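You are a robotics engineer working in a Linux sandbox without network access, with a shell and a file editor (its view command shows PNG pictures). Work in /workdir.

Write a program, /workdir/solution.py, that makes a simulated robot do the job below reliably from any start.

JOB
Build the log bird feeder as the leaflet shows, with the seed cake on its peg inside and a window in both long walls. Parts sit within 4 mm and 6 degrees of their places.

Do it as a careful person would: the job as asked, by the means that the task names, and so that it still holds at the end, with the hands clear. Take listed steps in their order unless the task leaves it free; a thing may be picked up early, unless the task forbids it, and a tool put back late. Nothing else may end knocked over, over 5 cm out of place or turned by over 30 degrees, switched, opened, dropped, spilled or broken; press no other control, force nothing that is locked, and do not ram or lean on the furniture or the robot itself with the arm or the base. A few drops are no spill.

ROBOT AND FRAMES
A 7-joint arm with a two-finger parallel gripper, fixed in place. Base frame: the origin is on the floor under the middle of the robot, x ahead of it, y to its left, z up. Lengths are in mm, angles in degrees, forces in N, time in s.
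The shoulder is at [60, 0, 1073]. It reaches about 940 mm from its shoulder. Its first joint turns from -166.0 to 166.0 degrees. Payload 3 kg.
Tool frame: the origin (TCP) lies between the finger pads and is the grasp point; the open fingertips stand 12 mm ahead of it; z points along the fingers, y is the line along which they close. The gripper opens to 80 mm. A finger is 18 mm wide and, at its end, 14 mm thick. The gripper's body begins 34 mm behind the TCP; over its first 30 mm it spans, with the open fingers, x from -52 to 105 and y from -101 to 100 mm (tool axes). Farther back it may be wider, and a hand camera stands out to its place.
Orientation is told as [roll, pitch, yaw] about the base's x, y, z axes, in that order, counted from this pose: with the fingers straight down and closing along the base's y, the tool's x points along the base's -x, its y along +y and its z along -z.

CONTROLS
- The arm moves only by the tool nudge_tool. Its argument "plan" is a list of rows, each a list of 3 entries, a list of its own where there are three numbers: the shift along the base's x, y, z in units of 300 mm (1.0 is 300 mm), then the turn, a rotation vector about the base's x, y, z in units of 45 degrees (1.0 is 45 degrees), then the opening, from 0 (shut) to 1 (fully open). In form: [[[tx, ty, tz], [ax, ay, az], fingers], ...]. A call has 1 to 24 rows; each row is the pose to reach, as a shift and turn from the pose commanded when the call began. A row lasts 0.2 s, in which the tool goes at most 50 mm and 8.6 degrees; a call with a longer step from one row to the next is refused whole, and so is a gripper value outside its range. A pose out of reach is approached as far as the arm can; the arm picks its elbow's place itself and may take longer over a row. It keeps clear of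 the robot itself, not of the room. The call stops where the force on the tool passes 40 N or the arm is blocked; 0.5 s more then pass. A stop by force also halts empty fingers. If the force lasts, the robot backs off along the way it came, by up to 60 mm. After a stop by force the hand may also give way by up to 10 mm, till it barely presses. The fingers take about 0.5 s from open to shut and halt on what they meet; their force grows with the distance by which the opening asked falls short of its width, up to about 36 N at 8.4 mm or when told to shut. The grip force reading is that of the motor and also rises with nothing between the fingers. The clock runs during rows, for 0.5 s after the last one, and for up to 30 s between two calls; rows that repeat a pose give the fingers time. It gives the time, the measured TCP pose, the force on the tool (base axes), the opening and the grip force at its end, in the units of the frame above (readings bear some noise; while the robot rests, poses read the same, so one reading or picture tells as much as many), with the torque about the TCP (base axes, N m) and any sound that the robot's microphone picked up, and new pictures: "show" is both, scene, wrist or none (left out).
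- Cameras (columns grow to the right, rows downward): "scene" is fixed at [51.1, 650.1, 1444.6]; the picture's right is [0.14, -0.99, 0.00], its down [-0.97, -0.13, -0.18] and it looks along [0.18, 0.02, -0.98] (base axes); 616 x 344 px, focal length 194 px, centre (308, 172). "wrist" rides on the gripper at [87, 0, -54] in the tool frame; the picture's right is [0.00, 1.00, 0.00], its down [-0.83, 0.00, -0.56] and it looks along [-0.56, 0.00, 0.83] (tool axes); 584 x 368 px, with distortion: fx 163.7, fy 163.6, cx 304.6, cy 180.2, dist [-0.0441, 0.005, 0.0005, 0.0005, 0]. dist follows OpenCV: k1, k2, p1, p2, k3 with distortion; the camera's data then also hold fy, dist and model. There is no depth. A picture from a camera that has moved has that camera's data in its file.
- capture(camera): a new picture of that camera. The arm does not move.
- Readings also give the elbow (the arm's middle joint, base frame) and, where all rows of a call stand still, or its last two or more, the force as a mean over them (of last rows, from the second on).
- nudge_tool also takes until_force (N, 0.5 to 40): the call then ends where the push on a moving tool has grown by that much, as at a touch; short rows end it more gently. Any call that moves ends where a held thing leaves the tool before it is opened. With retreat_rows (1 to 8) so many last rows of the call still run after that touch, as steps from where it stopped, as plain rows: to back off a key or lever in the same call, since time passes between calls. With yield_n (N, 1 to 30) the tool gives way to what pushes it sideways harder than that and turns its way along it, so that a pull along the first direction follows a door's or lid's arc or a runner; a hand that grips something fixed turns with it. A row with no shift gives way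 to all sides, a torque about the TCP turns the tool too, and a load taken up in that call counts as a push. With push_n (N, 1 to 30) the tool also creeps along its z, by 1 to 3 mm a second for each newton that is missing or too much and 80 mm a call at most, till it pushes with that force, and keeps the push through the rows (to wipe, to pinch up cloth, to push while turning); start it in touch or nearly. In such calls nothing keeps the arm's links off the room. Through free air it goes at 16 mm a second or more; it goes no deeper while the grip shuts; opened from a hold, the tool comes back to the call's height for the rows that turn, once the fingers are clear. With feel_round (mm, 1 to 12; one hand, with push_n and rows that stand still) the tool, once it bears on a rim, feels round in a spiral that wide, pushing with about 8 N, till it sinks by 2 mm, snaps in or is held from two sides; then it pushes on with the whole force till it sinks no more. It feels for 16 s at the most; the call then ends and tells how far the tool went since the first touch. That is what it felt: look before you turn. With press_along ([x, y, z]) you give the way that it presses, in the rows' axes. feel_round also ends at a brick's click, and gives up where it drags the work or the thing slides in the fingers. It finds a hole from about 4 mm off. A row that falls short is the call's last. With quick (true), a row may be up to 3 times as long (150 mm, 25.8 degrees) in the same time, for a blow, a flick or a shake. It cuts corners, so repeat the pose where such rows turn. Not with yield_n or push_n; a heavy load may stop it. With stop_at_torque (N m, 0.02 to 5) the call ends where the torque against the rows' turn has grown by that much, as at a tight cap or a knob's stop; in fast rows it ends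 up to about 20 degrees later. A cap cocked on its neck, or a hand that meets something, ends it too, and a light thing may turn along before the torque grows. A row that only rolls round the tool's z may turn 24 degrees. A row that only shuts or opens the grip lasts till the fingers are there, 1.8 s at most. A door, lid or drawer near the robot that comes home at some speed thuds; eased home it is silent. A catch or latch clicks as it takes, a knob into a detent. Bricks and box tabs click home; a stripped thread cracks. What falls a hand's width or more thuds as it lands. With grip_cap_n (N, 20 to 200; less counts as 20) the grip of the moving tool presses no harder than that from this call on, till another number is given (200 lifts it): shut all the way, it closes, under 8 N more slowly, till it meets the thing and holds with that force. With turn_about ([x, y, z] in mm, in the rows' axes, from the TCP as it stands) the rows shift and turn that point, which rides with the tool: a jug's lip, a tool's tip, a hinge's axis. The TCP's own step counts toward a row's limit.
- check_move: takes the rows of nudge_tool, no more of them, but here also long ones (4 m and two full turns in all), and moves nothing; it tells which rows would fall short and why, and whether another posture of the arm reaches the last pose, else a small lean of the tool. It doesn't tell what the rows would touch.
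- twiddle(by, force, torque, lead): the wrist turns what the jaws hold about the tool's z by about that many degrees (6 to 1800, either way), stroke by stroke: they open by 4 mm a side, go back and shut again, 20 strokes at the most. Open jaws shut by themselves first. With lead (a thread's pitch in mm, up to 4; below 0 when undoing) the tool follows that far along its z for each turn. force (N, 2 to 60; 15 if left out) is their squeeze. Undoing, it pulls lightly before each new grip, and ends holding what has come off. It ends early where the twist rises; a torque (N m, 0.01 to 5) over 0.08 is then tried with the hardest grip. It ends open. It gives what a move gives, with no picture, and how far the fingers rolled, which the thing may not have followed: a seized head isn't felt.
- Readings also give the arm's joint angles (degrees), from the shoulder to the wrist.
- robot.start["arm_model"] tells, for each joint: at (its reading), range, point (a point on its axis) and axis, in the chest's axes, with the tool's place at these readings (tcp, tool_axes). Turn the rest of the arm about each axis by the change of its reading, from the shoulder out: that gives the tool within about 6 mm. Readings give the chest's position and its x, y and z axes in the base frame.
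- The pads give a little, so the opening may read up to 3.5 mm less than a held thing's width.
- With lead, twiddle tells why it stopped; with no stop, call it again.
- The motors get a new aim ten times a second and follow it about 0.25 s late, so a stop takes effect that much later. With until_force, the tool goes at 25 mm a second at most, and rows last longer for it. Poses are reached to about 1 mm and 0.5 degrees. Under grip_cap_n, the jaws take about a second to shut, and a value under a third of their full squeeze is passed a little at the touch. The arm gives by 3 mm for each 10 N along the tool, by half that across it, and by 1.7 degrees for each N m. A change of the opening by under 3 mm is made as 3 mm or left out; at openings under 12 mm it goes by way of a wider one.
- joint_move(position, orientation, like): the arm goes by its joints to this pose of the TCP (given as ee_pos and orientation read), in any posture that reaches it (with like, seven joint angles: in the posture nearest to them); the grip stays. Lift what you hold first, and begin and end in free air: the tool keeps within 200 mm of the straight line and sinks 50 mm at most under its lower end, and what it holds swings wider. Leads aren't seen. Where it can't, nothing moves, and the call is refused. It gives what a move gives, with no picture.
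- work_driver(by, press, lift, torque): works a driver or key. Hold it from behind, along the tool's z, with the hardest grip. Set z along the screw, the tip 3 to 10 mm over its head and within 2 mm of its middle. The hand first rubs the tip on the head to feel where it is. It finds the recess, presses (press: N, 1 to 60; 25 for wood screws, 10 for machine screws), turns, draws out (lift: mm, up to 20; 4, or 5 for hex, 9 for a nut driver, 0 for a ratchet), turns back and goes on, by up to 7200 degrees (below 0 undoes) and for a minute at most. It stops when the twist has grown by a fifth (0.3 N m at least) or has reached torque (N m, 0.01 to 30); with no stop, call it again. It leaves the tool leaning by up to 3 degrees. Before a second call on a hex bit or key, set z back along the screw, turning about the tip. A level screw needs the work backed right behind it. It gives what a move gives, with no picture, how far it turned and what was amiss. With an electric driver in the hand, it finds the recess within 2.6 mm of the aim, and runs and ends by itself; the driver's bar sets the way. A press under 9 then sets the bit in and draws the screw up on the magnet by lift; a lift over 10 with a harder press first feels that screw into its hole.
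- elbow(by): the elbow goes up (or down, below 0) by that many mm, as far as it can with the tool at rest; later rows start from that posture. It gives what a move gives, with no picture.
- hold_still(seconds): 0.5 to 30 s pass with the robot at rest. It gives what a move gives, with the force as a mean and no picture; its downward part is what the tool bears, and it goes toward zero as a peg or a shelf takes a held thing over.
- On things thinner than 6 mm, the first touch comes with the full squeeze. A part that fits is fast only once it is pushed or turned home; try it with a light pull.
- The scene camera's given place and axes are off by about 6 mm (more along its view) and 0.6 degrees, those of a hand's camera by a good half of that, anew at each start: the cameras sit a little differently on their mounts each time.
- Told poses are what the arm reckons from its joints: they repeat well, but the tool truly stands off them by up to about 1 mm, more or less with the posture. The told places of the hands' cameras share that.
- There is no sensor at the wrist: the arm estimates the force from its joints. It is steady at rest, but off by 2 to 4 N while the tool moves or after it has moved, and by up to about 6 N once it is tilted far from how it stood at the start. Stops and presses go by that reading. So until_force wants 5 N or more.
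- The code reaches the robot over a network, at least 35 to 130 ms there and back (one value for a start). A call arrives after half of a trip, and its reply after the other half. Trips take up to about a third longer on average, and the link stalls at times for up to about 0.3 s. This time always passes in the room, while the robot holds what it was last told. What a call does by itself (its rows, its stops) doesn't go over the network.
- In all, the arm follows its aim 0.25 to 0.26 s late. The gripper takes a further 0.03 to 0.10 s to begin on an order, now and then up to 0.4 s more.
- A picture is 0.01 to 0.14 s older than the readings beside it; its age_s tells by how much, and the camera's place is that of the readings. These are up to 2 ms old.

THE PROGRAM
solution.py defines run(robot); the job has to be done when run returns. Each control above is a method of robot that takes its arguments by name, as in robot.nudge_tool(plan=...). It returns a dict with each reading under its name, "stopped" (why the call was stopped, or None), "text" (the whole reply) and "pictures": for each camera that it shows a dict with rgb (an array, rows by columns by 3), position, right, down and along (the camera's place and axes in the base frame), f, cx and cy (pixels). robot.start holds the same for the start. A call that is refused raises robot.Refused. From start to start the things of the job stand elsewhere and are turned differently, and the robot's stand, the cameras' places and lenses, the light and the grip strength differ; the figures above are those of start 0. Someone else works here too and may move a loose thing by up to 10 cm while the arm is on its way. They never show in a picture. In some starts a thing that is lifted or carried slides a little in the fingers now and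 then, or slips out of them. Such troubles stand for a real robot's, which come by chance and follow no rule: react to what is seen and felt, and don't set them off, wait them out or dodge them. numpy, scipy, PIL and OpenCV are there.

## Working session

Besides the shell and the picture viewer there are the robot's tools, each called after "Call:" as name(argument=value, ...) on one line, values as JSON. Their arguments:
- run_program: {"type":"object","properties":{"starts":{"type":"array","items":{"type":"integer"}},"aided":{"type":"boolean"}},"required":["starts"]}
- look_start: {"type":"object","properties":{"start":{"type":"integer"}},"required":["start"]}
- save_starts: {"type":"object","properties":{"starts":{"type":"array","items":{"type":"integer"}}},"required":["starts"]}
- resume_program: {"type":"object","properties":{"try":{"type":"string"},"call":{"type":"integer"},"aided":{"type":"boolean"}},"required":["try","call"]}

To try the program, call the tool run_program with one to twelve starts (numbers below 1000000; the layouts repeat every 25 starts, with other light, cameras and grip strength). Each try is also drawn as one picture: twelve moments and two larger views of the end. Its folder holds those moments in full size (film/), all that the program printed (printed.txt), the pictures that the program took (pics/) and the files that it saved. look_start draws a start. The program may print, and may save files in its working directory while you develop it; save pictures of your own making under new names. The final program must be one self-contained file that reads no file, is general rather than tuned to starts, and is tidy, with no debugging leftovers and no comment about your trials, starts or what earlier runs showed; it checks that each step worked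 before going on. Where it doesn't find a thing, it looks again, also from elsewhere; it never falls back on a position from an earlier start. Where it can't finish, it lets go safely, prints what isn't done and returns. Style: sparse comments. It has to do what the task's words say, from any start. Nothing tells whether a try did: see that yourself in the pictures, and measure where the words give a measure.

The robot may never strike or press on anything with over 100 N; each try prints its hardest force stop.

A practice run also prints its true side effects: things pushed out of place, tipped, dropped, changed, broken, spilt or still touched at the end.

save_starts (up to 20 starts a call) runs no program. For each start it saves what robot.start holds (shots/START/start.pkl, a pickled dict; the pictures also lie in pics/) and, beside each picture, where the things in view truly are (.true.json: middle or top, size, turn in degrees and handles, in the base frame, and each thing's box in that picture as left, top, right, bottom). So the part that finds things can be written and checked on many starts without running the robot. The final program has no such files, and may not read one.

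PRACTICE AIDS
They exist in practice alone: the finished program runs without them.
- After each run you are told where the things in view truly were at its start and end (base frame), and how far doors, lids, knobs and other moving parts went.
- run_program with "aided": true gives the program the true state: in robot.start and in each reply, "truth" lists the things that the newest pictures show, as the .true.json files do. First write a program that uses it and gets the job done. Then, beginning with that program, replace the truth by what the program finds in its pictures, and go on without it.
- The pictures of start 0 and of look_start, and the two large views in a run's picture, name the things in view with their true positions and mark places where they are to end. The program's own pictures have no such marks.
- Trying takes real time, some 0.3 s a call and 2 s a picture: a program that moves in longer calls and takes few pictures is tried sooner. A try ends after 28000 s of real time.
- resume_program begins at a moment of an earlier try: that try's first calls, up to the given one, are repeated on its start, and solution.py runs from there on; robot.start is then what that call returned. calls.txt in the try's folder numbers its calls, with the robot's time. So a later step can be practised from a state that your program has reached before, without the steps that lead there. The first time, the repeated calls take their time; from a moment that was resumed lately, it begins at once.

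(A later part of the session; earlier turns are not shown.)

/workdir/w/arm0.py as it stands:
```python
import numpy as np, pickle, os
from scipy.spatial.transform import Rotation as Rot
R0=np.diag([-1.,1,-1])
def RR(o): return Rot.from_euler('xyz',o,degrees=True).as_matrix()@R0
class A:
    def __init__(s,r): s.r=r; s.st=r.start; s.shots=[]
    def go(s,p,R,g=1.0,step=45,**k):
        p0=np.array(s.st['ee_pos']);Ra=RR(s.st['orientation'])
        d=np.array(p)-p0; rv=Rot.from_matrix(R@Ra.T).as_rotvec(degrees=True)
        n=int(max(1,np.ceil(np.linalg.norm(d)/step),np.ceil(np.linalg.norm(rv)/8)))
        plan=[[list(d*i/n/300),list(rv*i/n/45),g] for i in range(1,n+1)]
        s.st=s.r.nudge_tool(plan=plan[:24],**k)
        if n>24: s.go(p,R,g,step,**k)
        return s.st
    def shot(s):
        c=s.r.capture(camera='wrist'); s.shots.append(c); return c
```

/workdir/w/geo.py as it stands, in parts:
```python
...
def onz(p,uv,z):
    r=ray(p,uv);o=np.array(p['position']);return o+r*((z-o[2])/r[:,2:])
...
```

View /workdir/w/a.png

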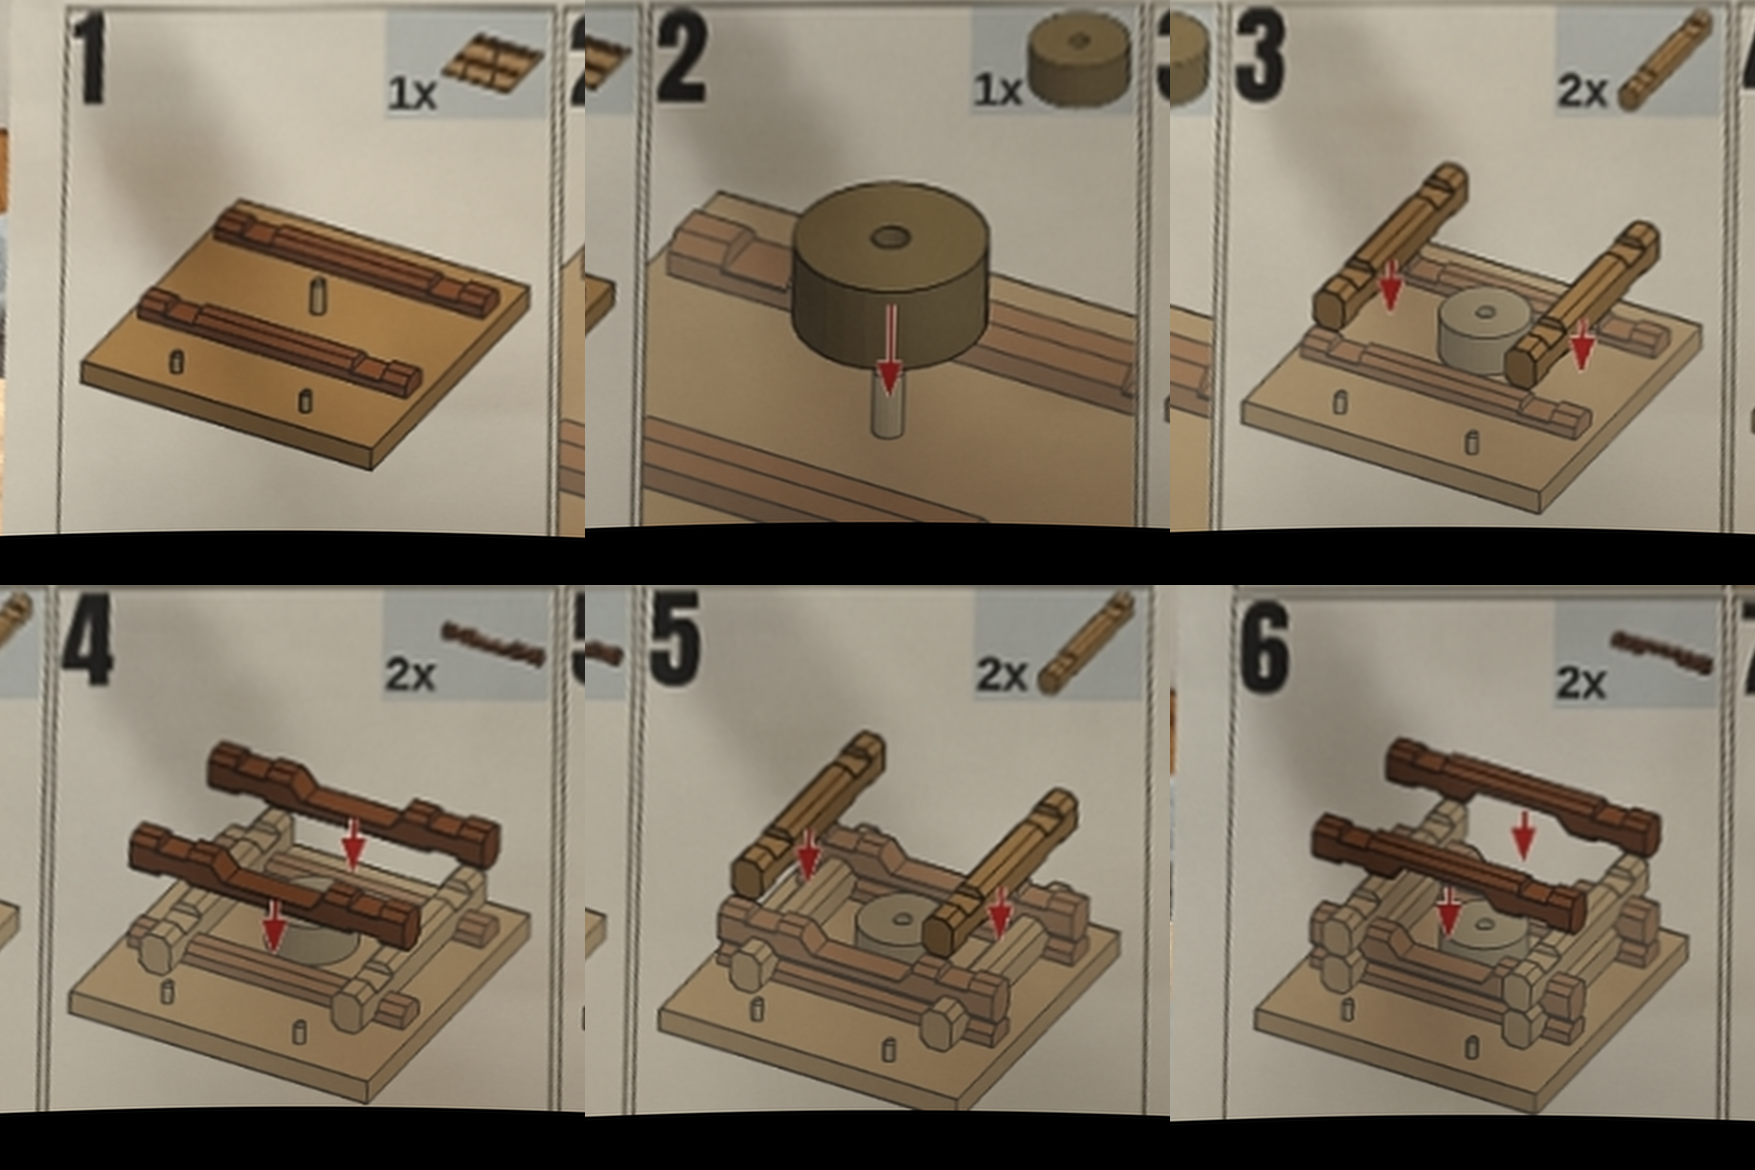

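View /workdir/w/b.png

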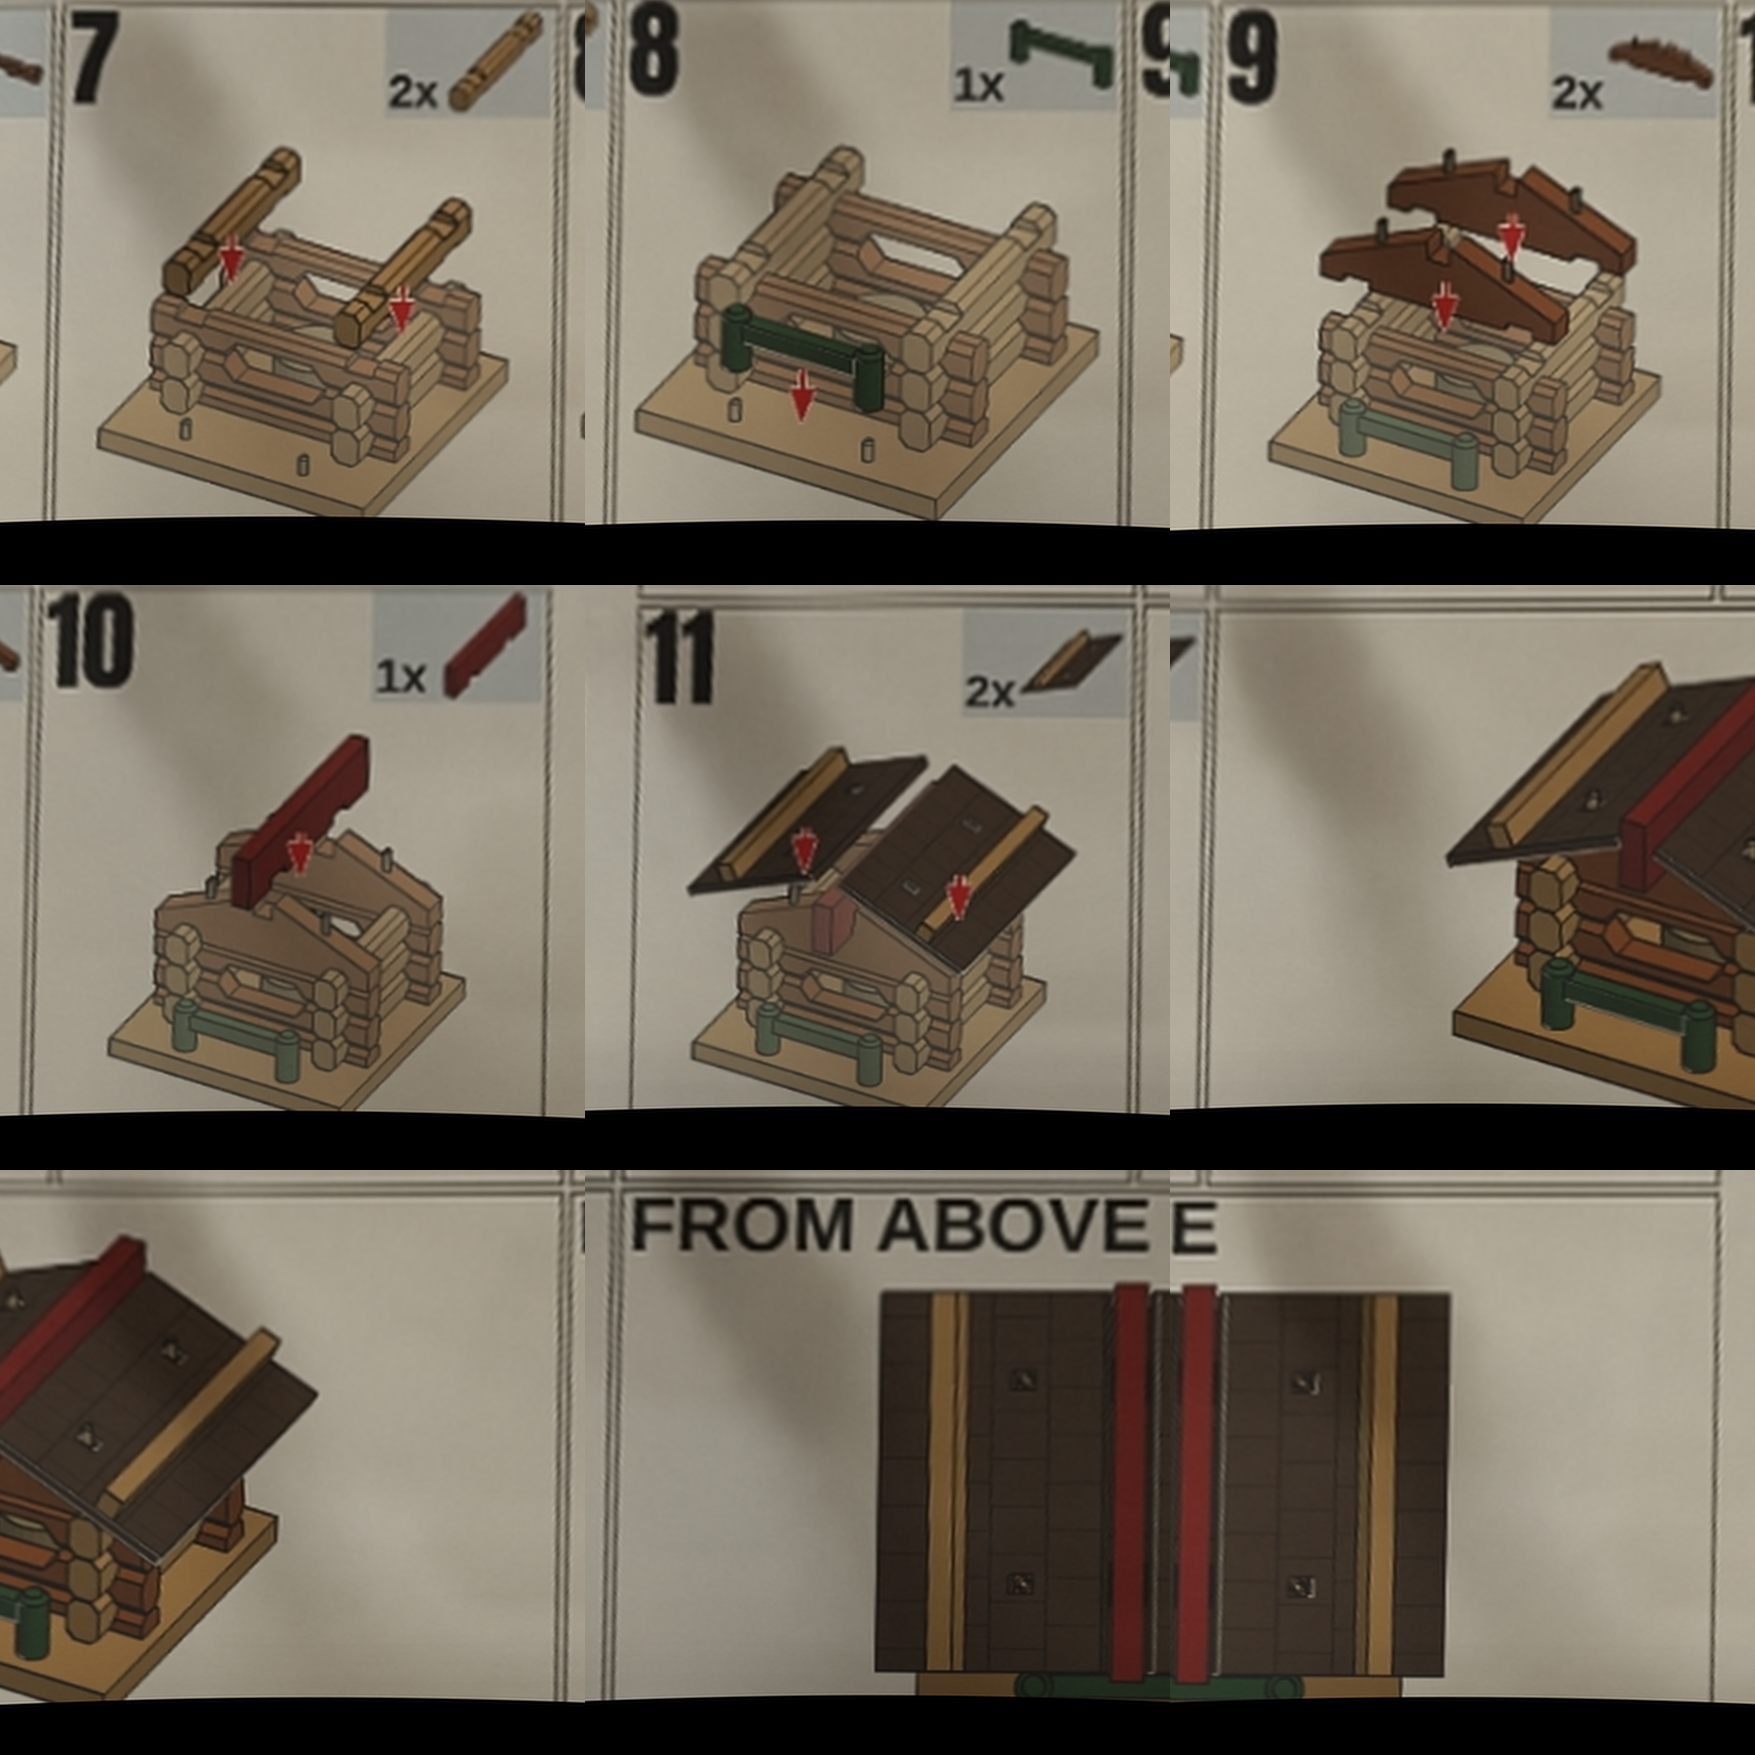

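```bash
cd /workdir/w; python3 - <<'E'
from geo import *
d=pickle.load(open('../shots/4/start.pkl','rb'));s=d['pictures']['scene'];w=d['pictures']['wrist']
print('ridge',onz(s,[(48,258),(135,226)],755),onz(w,[(290,202),(290,250)],760))
print('perch',onz(s,[(45,286),(50,308)],755),onz(w,[(308,251),(330,248)],760))
print('leaflet',onz(s,[(225,343),(362,268)],745),onz(w,[(443,200),(490,100)],745))
E
cd ..; cat w/arm0.py > solution.py; cat >> solution.py <<'E'
def run(robot):
    a=A(robot)
    T=[('floor',(359,496),(-60,10,100,170),815),('gable',(120,526),(-85+90,95,185),812),('gable2',(202,584),(-14,76,166),812),
       ('roof',(545,508),(-60,0,90,180),790),('ridge',(590,363),(-90,0,90,180),795),('perch',(735,440),(-90,0,90),800),('cake',(436,322),(0,90),790),
       ('short',(301,297),(-41,49,139),785),('short2',(-145,571),(47,137),785),('win',(-2,735),(8,98,188),785),('win180',(24,543),(0,90,180),812)]
    for name,c,yaws,z in T:
        for yaw in yaws:
            R=RR([0,0,yaw])
            p=np.array([c[0],c[1],z+12.])-R@np.array([45,0,0])
            h=a.st['ee_pos']
            a.go([h[0],h[1],880],RR(a.st['orientation']))
            cur=a.st['orientation'][2]
            if cur<-120: cur+=360
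            n=int(abs(yaw-cur)//100)+1
            for i in range(1,n+1):
                q=np.array([h[0],h[1],880])*(1-i/n)+np.array([p[0],p[1],880])*i/n
                a.go(q,RR([0,0,cur+(yaw-cur)*i/n]))
            a.go(p,R)
            s=a.shot(); s['name']=name
            print(name,yaw,p.round(),a.st['ee_pos'],a.st['orientation'],a.st['stopped'],a.st['joint angles'])
    pickle.dump(a.shots,open('shots.pkl','wb'))
E
```

```text
ridge [[756.41663272 326.43987142 755.        ]
 [559.5792627  355.78443239 755.        ]] [[549.00683311 351.30188258 760.        ]
 [744.54811638 341.25472795 760.        ]]
perch [[766.77898659 389.04528524 755.        ]
 [760.26529259 442.49425392 755.        ]] [[749.54049323 396.23784495 760.        ]
 [733.84938316 462.34241231 760.        ]]
leaflet [[454.93327789 699.24714001 745.        ]
 [117.21398772 731.80514572 745.        ]] [[556.80651997 735.92083376 745.        ]
 [324.78436294 712.47475231 745.        ]]
```

```bash
cd /workdir; sed -i "s/(590,363)/(655,342)/; s/(735,440)/(755,420)/; s/('win',(-2,735),(8,98,188),785)/('win',(-23,501),(7,97,187),800)/" solution.py
```

```text
(no output)
```

Call:
run_program(starts=[4], aided=true)

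```text
start 4: the program ran to its end; ended at 193 s after 148 calls; force stops 0; side effects: none; picture: runs/006_start4/film.png
truly, at the start (base frame, mm): feeder floor middle [359.0, 496.0, 758.0], turned 100.0 degrees; seed cake middle [436.0, 322.0, 752.0], turned 129.0 degrees; short log middle [-99.0, 311.0, 752.0], turned -34.0 degrees; short log middle [-145.0, 571.0, 752.0], turned 47.0 degrees; window log middle [-2.0, 735.0, 752.0], turned -82.0 degrees; window log middle [-23.0, 501.0, 752.0], turned 97.0 degrees; short log middle [52.0, 351.0, 752.0], turned 83.0 degrees; short log middle [197.0, 337.0, 752.0], turned 104.0 degrees; window log middle [24.0, 543.0, 752.0], turned 90.0 degrees; window log middle [70.0, 549.0, 752.0], turned 96.0 degrees; short log middle [118.0, 339.0, 752.0], turned 101.0 degrees; short log middle [301.0, 297.0, 752.0], turned 139.0 degrees; gable middle [120.0, 526.0, 764.0], turned -85.0 degrees; roof half middle [545.0, 508.0, 750.0], turned 0.0 degrees; gable middle [202.0, 584.0, 764.0], turned 76.0 degrees; roof half middle [675.0, 584.0, 750.0], turned 176.0 degrees
truly, at the end (base frame, mm): feeder floor middle [359.0, 496.0, 758.0], turned 100.0 degrees; seed cake middle [436.0, 322.0, 752.0], turned 129.0 degrees; short log middle [-99.0, 311.0, 752.0], turned -34.0 degrees; short log middle [-145.0, 571.0, 752.0], turned 47.0 degrees; window log middle [-2.0, 735.0, 752.0], turned -82.0 degrees; window log middle [-23.0, 501.0, 752.0], turned 97.0 degrees; short log middle [52.0, 351.0, 752.0], turned 83.0 degrees; short log middle [197.0, 337.0, 752.0], turned 104.0 degrees; window log middle [24.0, 543.0, 752.0], turned 90.0 degrees; window log middle [70.0, 549.0, 752.0], turned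 96.0 degrees; short log middle [118.0, 339.0, 752.0], turned 101.0 degrees; short log middle [301.0, 297.0, 752.0], turned 139.0 degrees; gable middle [120.0, 526.0, 764.0], turned -85.0 degrees; roof half middle [545.0, 508.0, 750.0], turned 0.0 degrees; gable middle [202.0, 584.0, 764.0], turned 76.0 degrees; roof half middle [675.0, 584.0, 750.0], turned 176.0 degrees
 89.7] None [32.9, 55.8, 21.6, 76.8, -22.7, 51.5, -29.7]
roof 180 [500. 508. 802.] [499.8, 508.4, 801.3] [0.2, 0.0, 179.8] None [17.7, 50.7, 36.5, 95.2, -38.8, 47.5, -108.5]
ridge -90 [655. 297. 807.] [655.9, 296.7, 807.5] [0.3, -0.2, -89.5] None [34.7, 41.2, -8.9, 99.6, 8.8, 39.6, 110.7]
ridge 0 [700. 342. 807.] [700.5, 341.4, 807.5] [0.2, 0.0, -0.2] None [22.3, 50.9, 7.3, 81.2, -7.3, 48.2, 32.0]
ridge 90 [655. 387. 807.] [655.4, 386.7, 807.8] [0.0, -0.2, 89.9] None [15.4, 50.6, 21.8, 85.8, -22.5, 48.0, -44.8]
ridge 180 [610. 342. 807.] [610.2, 342.0, 805.9] [0.1, -0.4, 180.0] None [-1.7, 46.9, 36.9, 101.7, -38.2, 45.1, -125.3]
perch -90 [755. 375. 812.] [755.2, 374.4, 811.9] [-0.1, 0.0, -90.0] None [32.3, 67.1, -7.9, 50.4, 8.2, 63.1, 115.5]
perch 0 [800. 420. 812.] [768.4, 389.0, 877.7] [0.3, -0.1, -57.5] None [29.8, 74.8, -3.7, 26.3, 3.6, 78.7, 85.7]
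perch 90 [755. 465. 812.] [760.4, 407.3, 871.3] [0.6, -0.5, -15.7] None [30.1, 75.6, 0.4, 25.7, -0.3, 77.9, 46.0]
cake 0 [481. 322. 802.] [481.5, 323.3, 802.8] [0.0, 0.1, -0.1] None [32.7, 25.1, 4.3, 130.3, -4.2, 24.8, 40.6]
cake 90 [436. 367. 802.] [436.2, 368.3, 803.1] [-0.1, -0.1, 89.7] None [26.6, 25.6, 16.0, 131.0, -16.2, 25.0, -33.8]
short -41 [335. 267. 797.] [334.0, 268.2, 797.2] [-0.1, -0.1, -40.5] None [29.3, 11.8, 12.0, 157.6, -13.2, 11.3, 94.6]
short 49 [331. 331. 797.] [330.0, 331.0, 796.6] [0.0, -0.1, 48.7] None [37.2, 16.0, 11.1, 149.9, -12.0, 14.6, 10.8]
short 139 [267. 327. 797.] [267.3, 326.2, 798.1] [0.0, -0.2, 138.8] None [39.8, 12.1, 14.3, 157.1, -14.4, 11.4, -71.0]
short2 47 [-114.  604.  797.] [-115.0, 603.3, 797.5] [0.1, 0.1, 47.1] None [84.8, 39.7, 21.9, 108.0, -23.2, 36.6, 73.9]
short2 137 [-178.  602.  797.] [-177.8, 601.7, 797.0] [0.3, 0.0, 137.0] None [78.8, 47.4, 35.7, 101.9, -38.1, 43.6, -2.7]
win 7 [ 22. 506. 812.] [20.8, 506.8, 812.6] [-0.2, -0.1, 7.0] None [74.5, 22.4, 18.0, 134.7, -16.4, 25.0, 99.2]
win 97 [-28. 546. 812.] [-28.9, 546.7, 811.9] [0.2, -0.2, 96.8] None [67.5, 30.6, 29.9, 124.7, -29.0, 31.2, 22.3]
win 187 [-68. 496. 812.] [-68.3, 494.6, 812.1] [0.1, -0.1, -173.0] None [56.0, 31.4, 44.5, 131.8, -43.1, 32.3, -52.7]
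win180 0 [ 69. 543. 824.] [68.7, 543.2, 823.8] [-0.1, -0.2, 0.2] None [69.8, 24.7, 18.1, 128.0, -15.8, 29.3, 100.0]
win180 90 [ 24. 588. 824.] [23.4, 588.5, 824.3] [-0.2, 0.1, 89.9] None [62.4, 33.8, 31.0, 117.1, -28.9, 36.8, 22.9]
win180 180 [-21. 543. 824.] [-21.6, 543.4, 824.3] [-0.2, 0.0, 179.8] None [50.7, 35.2, 46.1, 124.6, -43.2, 37.4, -52.2]
```

```bash
cd /workdir/w; cat > sh.py <<'E'
from geo import *
def sheet(ims,nc,fn):
    h,w=ims[0].shape[:2]
    while len(ims)%nc: ims.append(np.zeros_like(ims[0]))
    cv2.imwrite(fn,np.vstack([np.hstack(ims[i:i+nc]) for i in range(0,len(ims),nc)])[:,:,::-1])
E
python3 - <<'E'
from sh import *
S=pickle.load(open('../runs/006_start4/shots.pkl','rb'))
print([(i,s['name']) for i,s in enumerate(S)])
def crop(i,k=2):
    im=cv2.resize(S[i]['pictures']['wrist']['rgb'][:260,130:480],None,fx=k,fy=k,interpolation=cv2.INTER_CUBIC)
    cv2.putText(im,str(i),(5,25),0,0.8,(255,255,0),2);return im
sheet([crop(i) for i in (0,1,2,3,4,5)],2,'a.png')
sheet([crop(i) for i in (7,9,10,11,12,14,15,16,18)],3,'b.png')
E
```

```text
[(0, 'floor'), (1, 'floor'), (2, 'floor'), (3, 'floor'), (4, 'gable'), (5, 'gable'), (6, 'gable'), (7, 'gable2'), (8, 'gable2'), (9, 'gable2'), (10, 'roof'), (11, 'roof'), (12, 'roof'), (13, 'roof'), (14, 'ridge'), (15, 'ridge'), (16, 'ridge'), (17, 'ridge'), (18, 'perch'), (19, 'perch'), (20, 'perch'), (21, 'cake'), (22, 'cake'), (23, 'short'), (24, 'short'), (25, 'short'), (26, 'short2'), (27, 'short2'), (28, 'win'), (29, 'win'), (30, 'win'), (31, 'win180'), (32, 'win180'), (33, 'win180')]
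```

View /workdir/w/a.png

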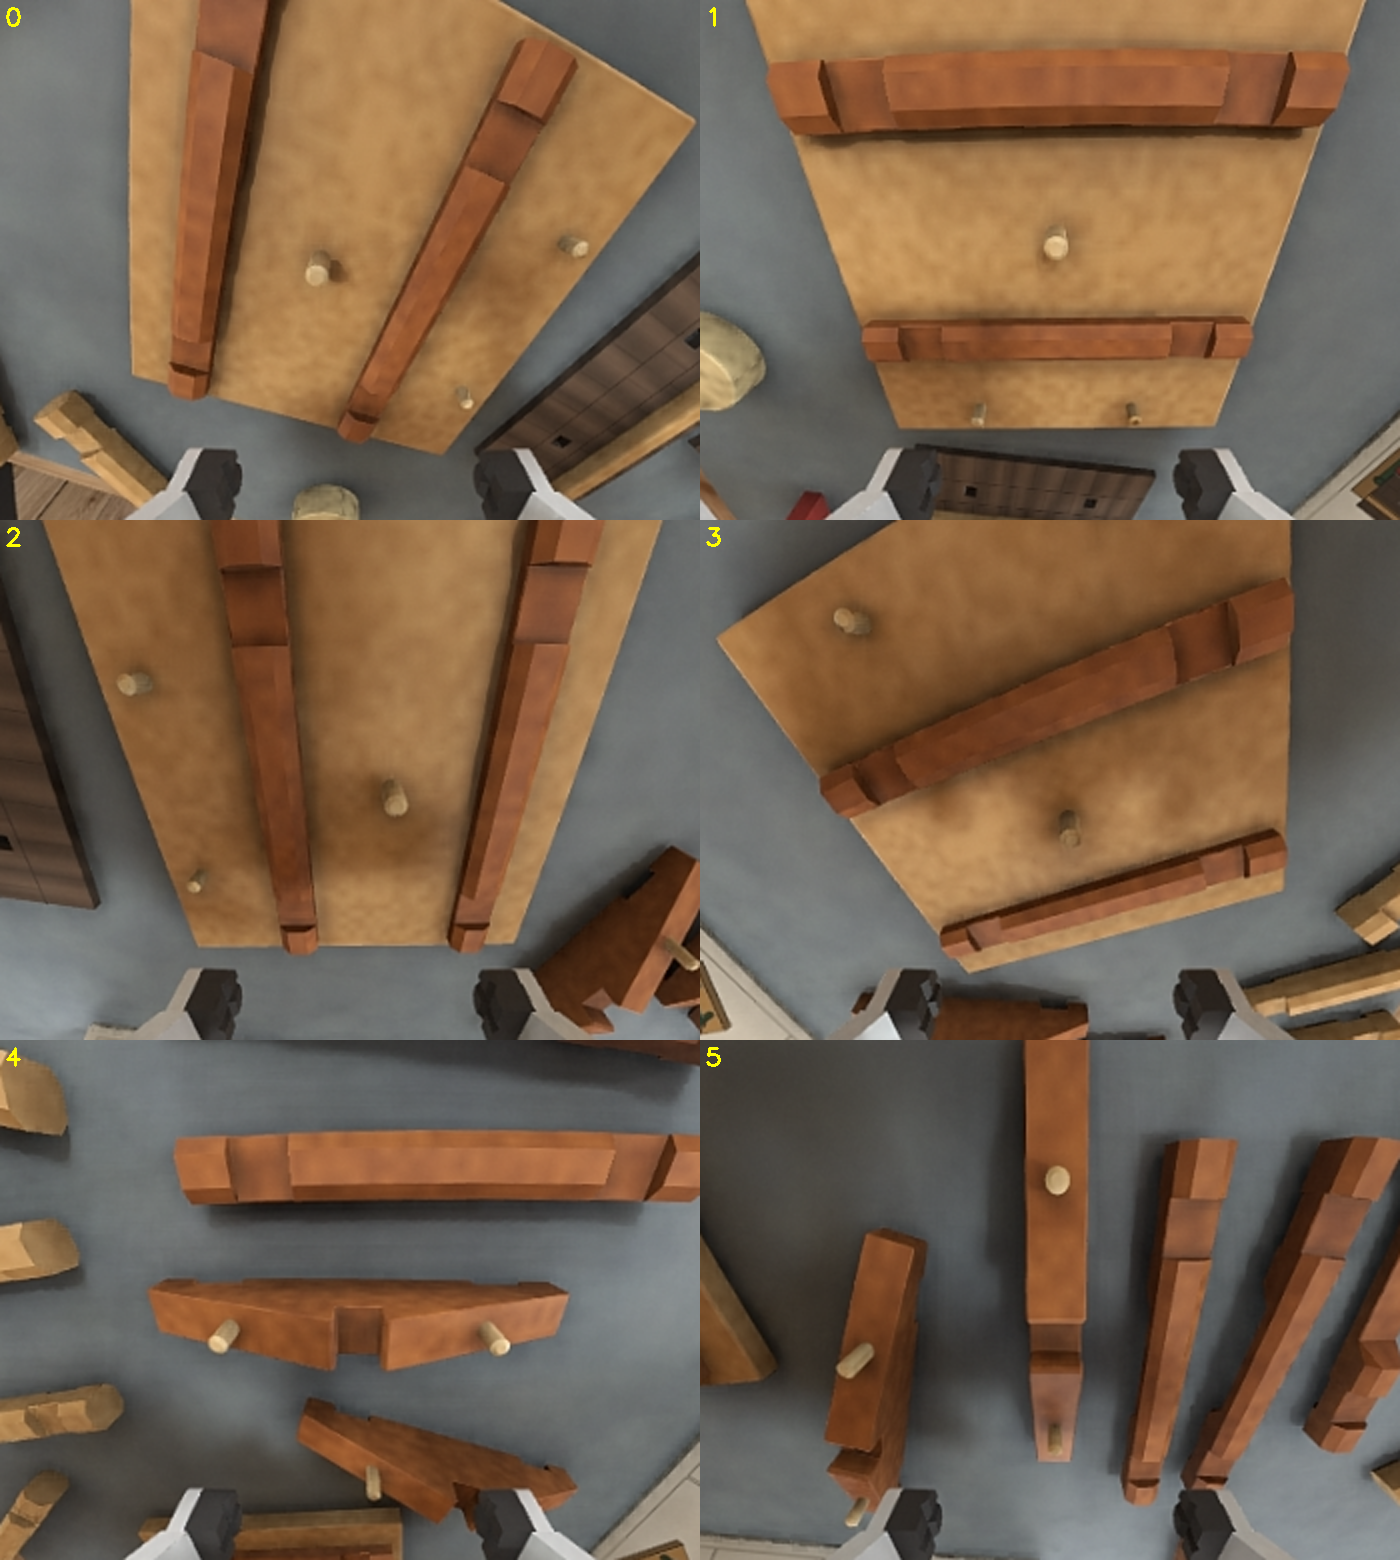

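View /workdir/w/b.png

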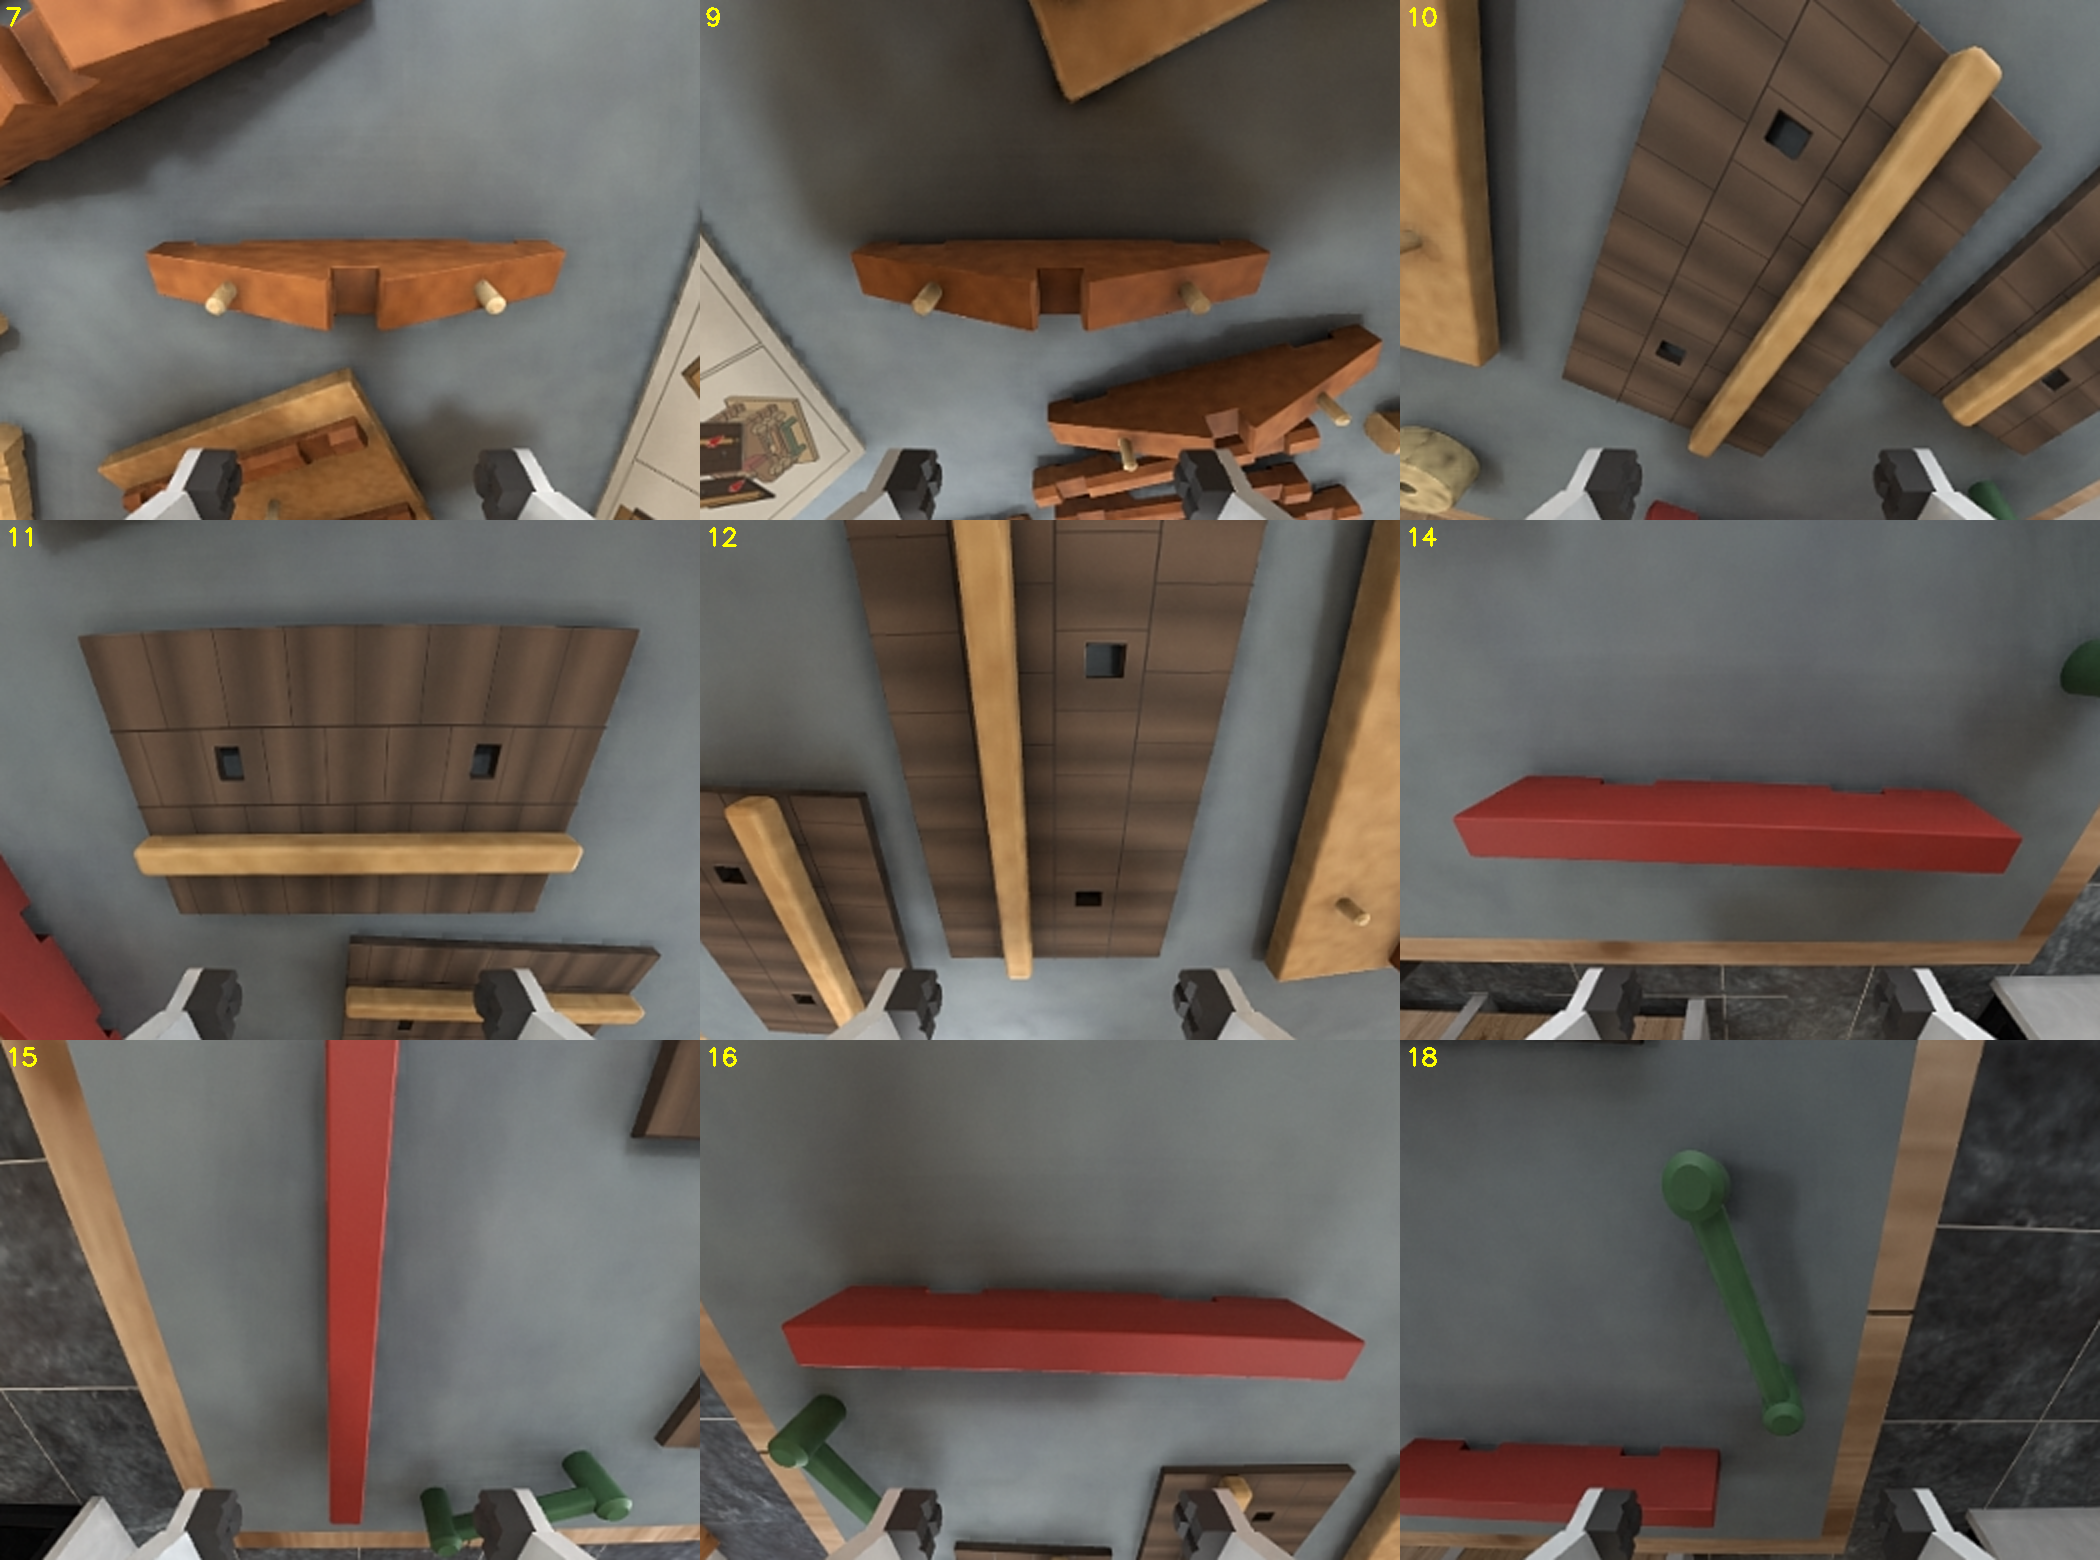

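```bash
cd /workdir/w; python3 - <<'E'
from sh import *
S=pickle.load(open('../runs/006_start4/shots.pkl','rb'))
def crop(i,k=2):
    im=cv2.resize(S[i]['pictures']['wrist']['rgb'][:230,130:480],None,fx=k,fy=k,interpolation=cv2.INTER_CUBIC)
    cv2.putText(im,str(i),(5,25),0,0.8,(255,255,0),2);return im
sheet([crop(i) for i in (21,23,24,26,28,29)],2,'a.png')
E
```

```text
(no output)
```

View /workdir/w/a.png

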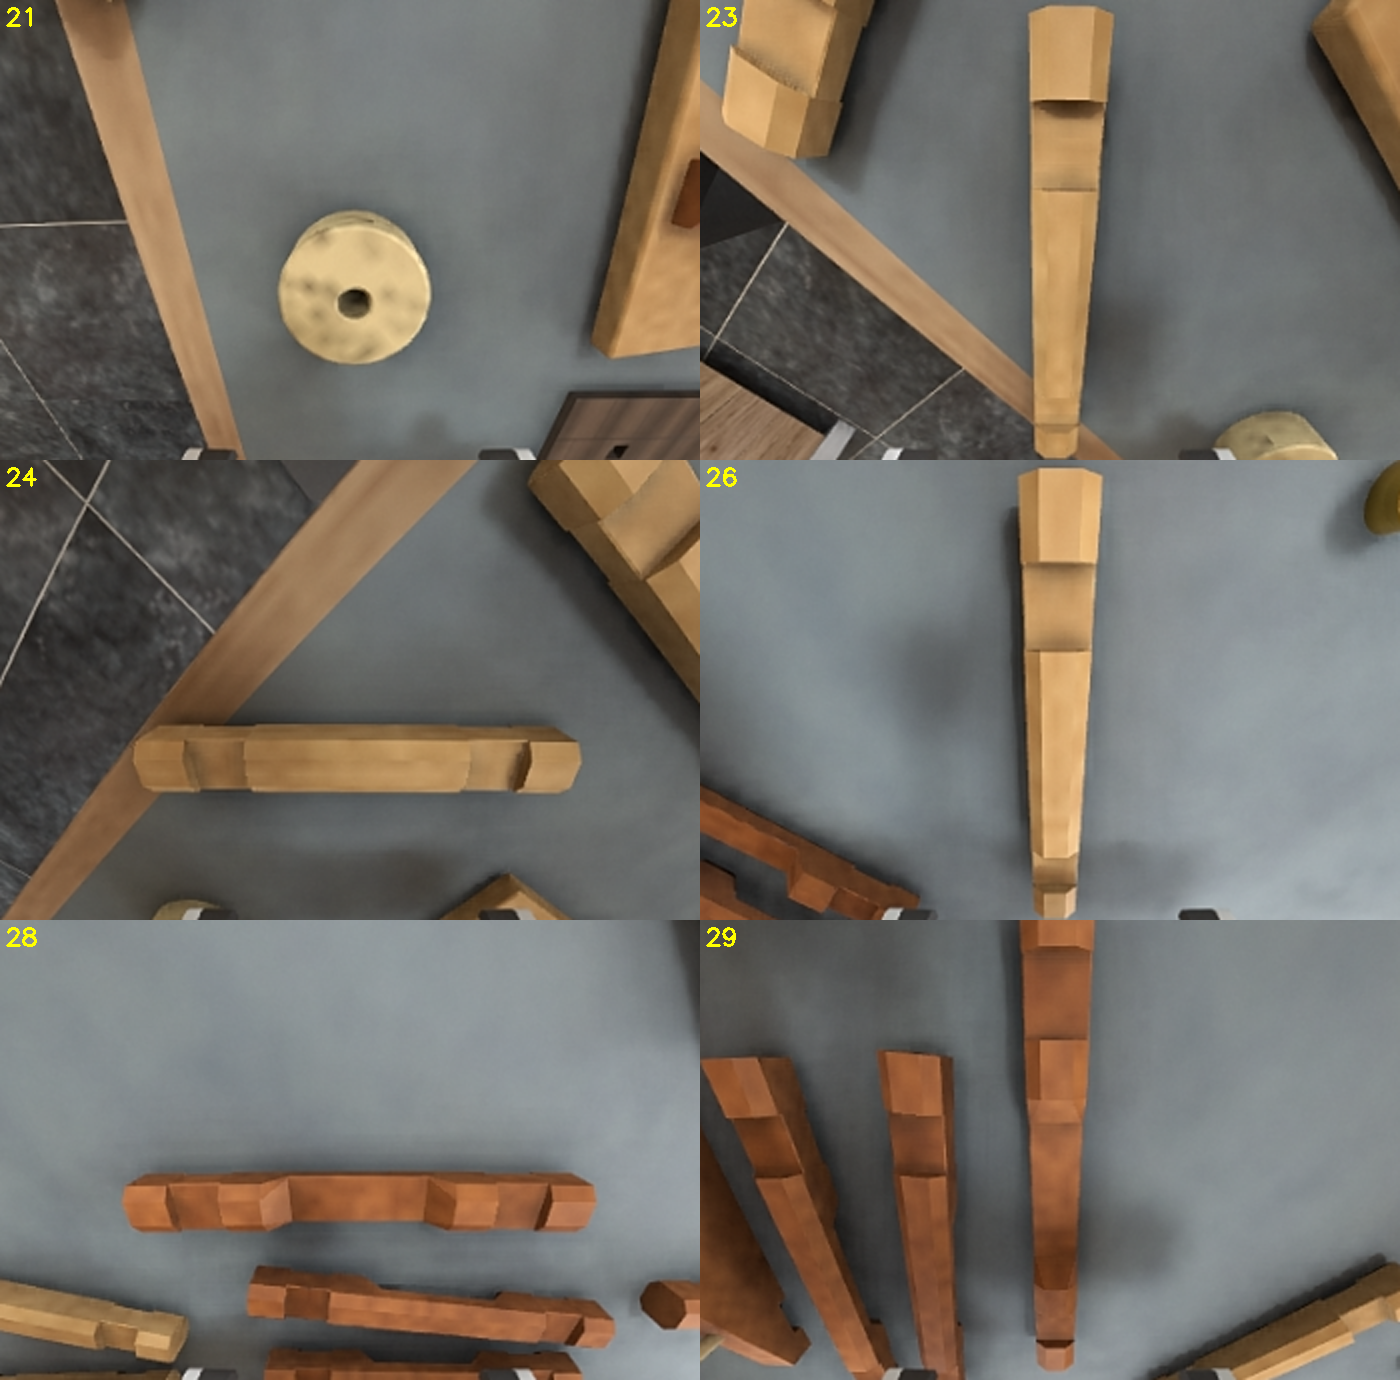

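```bash
cd /workdir; cat w/arm0.py > solution.py; cat >> solution.py <<'E'
import time
def run(robot):
    a=A(robot)
    sc=robot.start['pictures']['scene']
    P=sc['position']+sc['along']*200
    out=[]
    # gripper in front of the scene camera
    for (o,g,dz) in (([0,0,0],1.0,-20),([0,0,0],0.3,-20),([0,45,0],0.3,0),([0,45,0],1.0,0),([0,45,0],0.0,0),([0,0,80],0.3,-20)):
        a.go(P+np.array([40,0,dz]),RR(o),g=g)
        a.st=robot.nudge_tool(plan=[[[0,0,0],[0,0,0],g]]*3)
        print(a.st['ee_pos'],a.st['orientation'],a.st['width'],a.st['stopped'])
        out.append((a.st,robot.capture(camera='scene'),robot.capture(camera='wrist')))
    pickle.dump(out,open('grip.pkl','wb'))
    a.go([450,300,950],RR([0,0,0]))
    # small corrections
    tgt=np.array([480,250,900.]);Rt=RR([0,0,30])
    for rep in range(3):
        tgt=tgt+np.array([30,-40,-10]);Rt=RR([0,0,30+20*rep])
        for i in range(5):
            t=time.time();a.go(tgt,Rt)
            print(i,np.round(np.array(a.st['ee_pos'])-tgt,1),a.st['orientation'],a.st['wrist_force'],a.st['t'],round(time.time()-t,2))
    for i in range(8):
        a.st=robot.nudge_tool(plan=[[[0.3/300,0,0],[0,0,0],1]])
        print('x+.3',np.round(np.array(a.st['ee_pos'])-tgt,1),a.st['orientation'])
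    for i in range(3):
        a.st=robot.nudge_tool(plan=[[[0,0,0],[0,0,0],1]])
        print('0',np.round(np.array(a.st['ee_pos'])-tgt,1),a.st['orientation'])
    for i in range(6):
        a.st=robot.nudge_tool(plan=[[[0,0,-5/300],[0,0,0],1]])
        print('z-5',np.round(np.array(a.st['ee_pos'])-tgt,1),a.st['orientation'],a.st['wrist_force'])
    print(robot.check_move(plan=[[[1.5,0,0],[0,0,0],1]]))
    print(robot.check_move(plan=[[[0,0,0],[0,0,4],1]]))
    print(robot.check_move(plan=[[[0,0,0],[0,0,-4.5],1]]))
    print(robot.hold_still(seconds=0.5))
E
```

```text
(no output)
```

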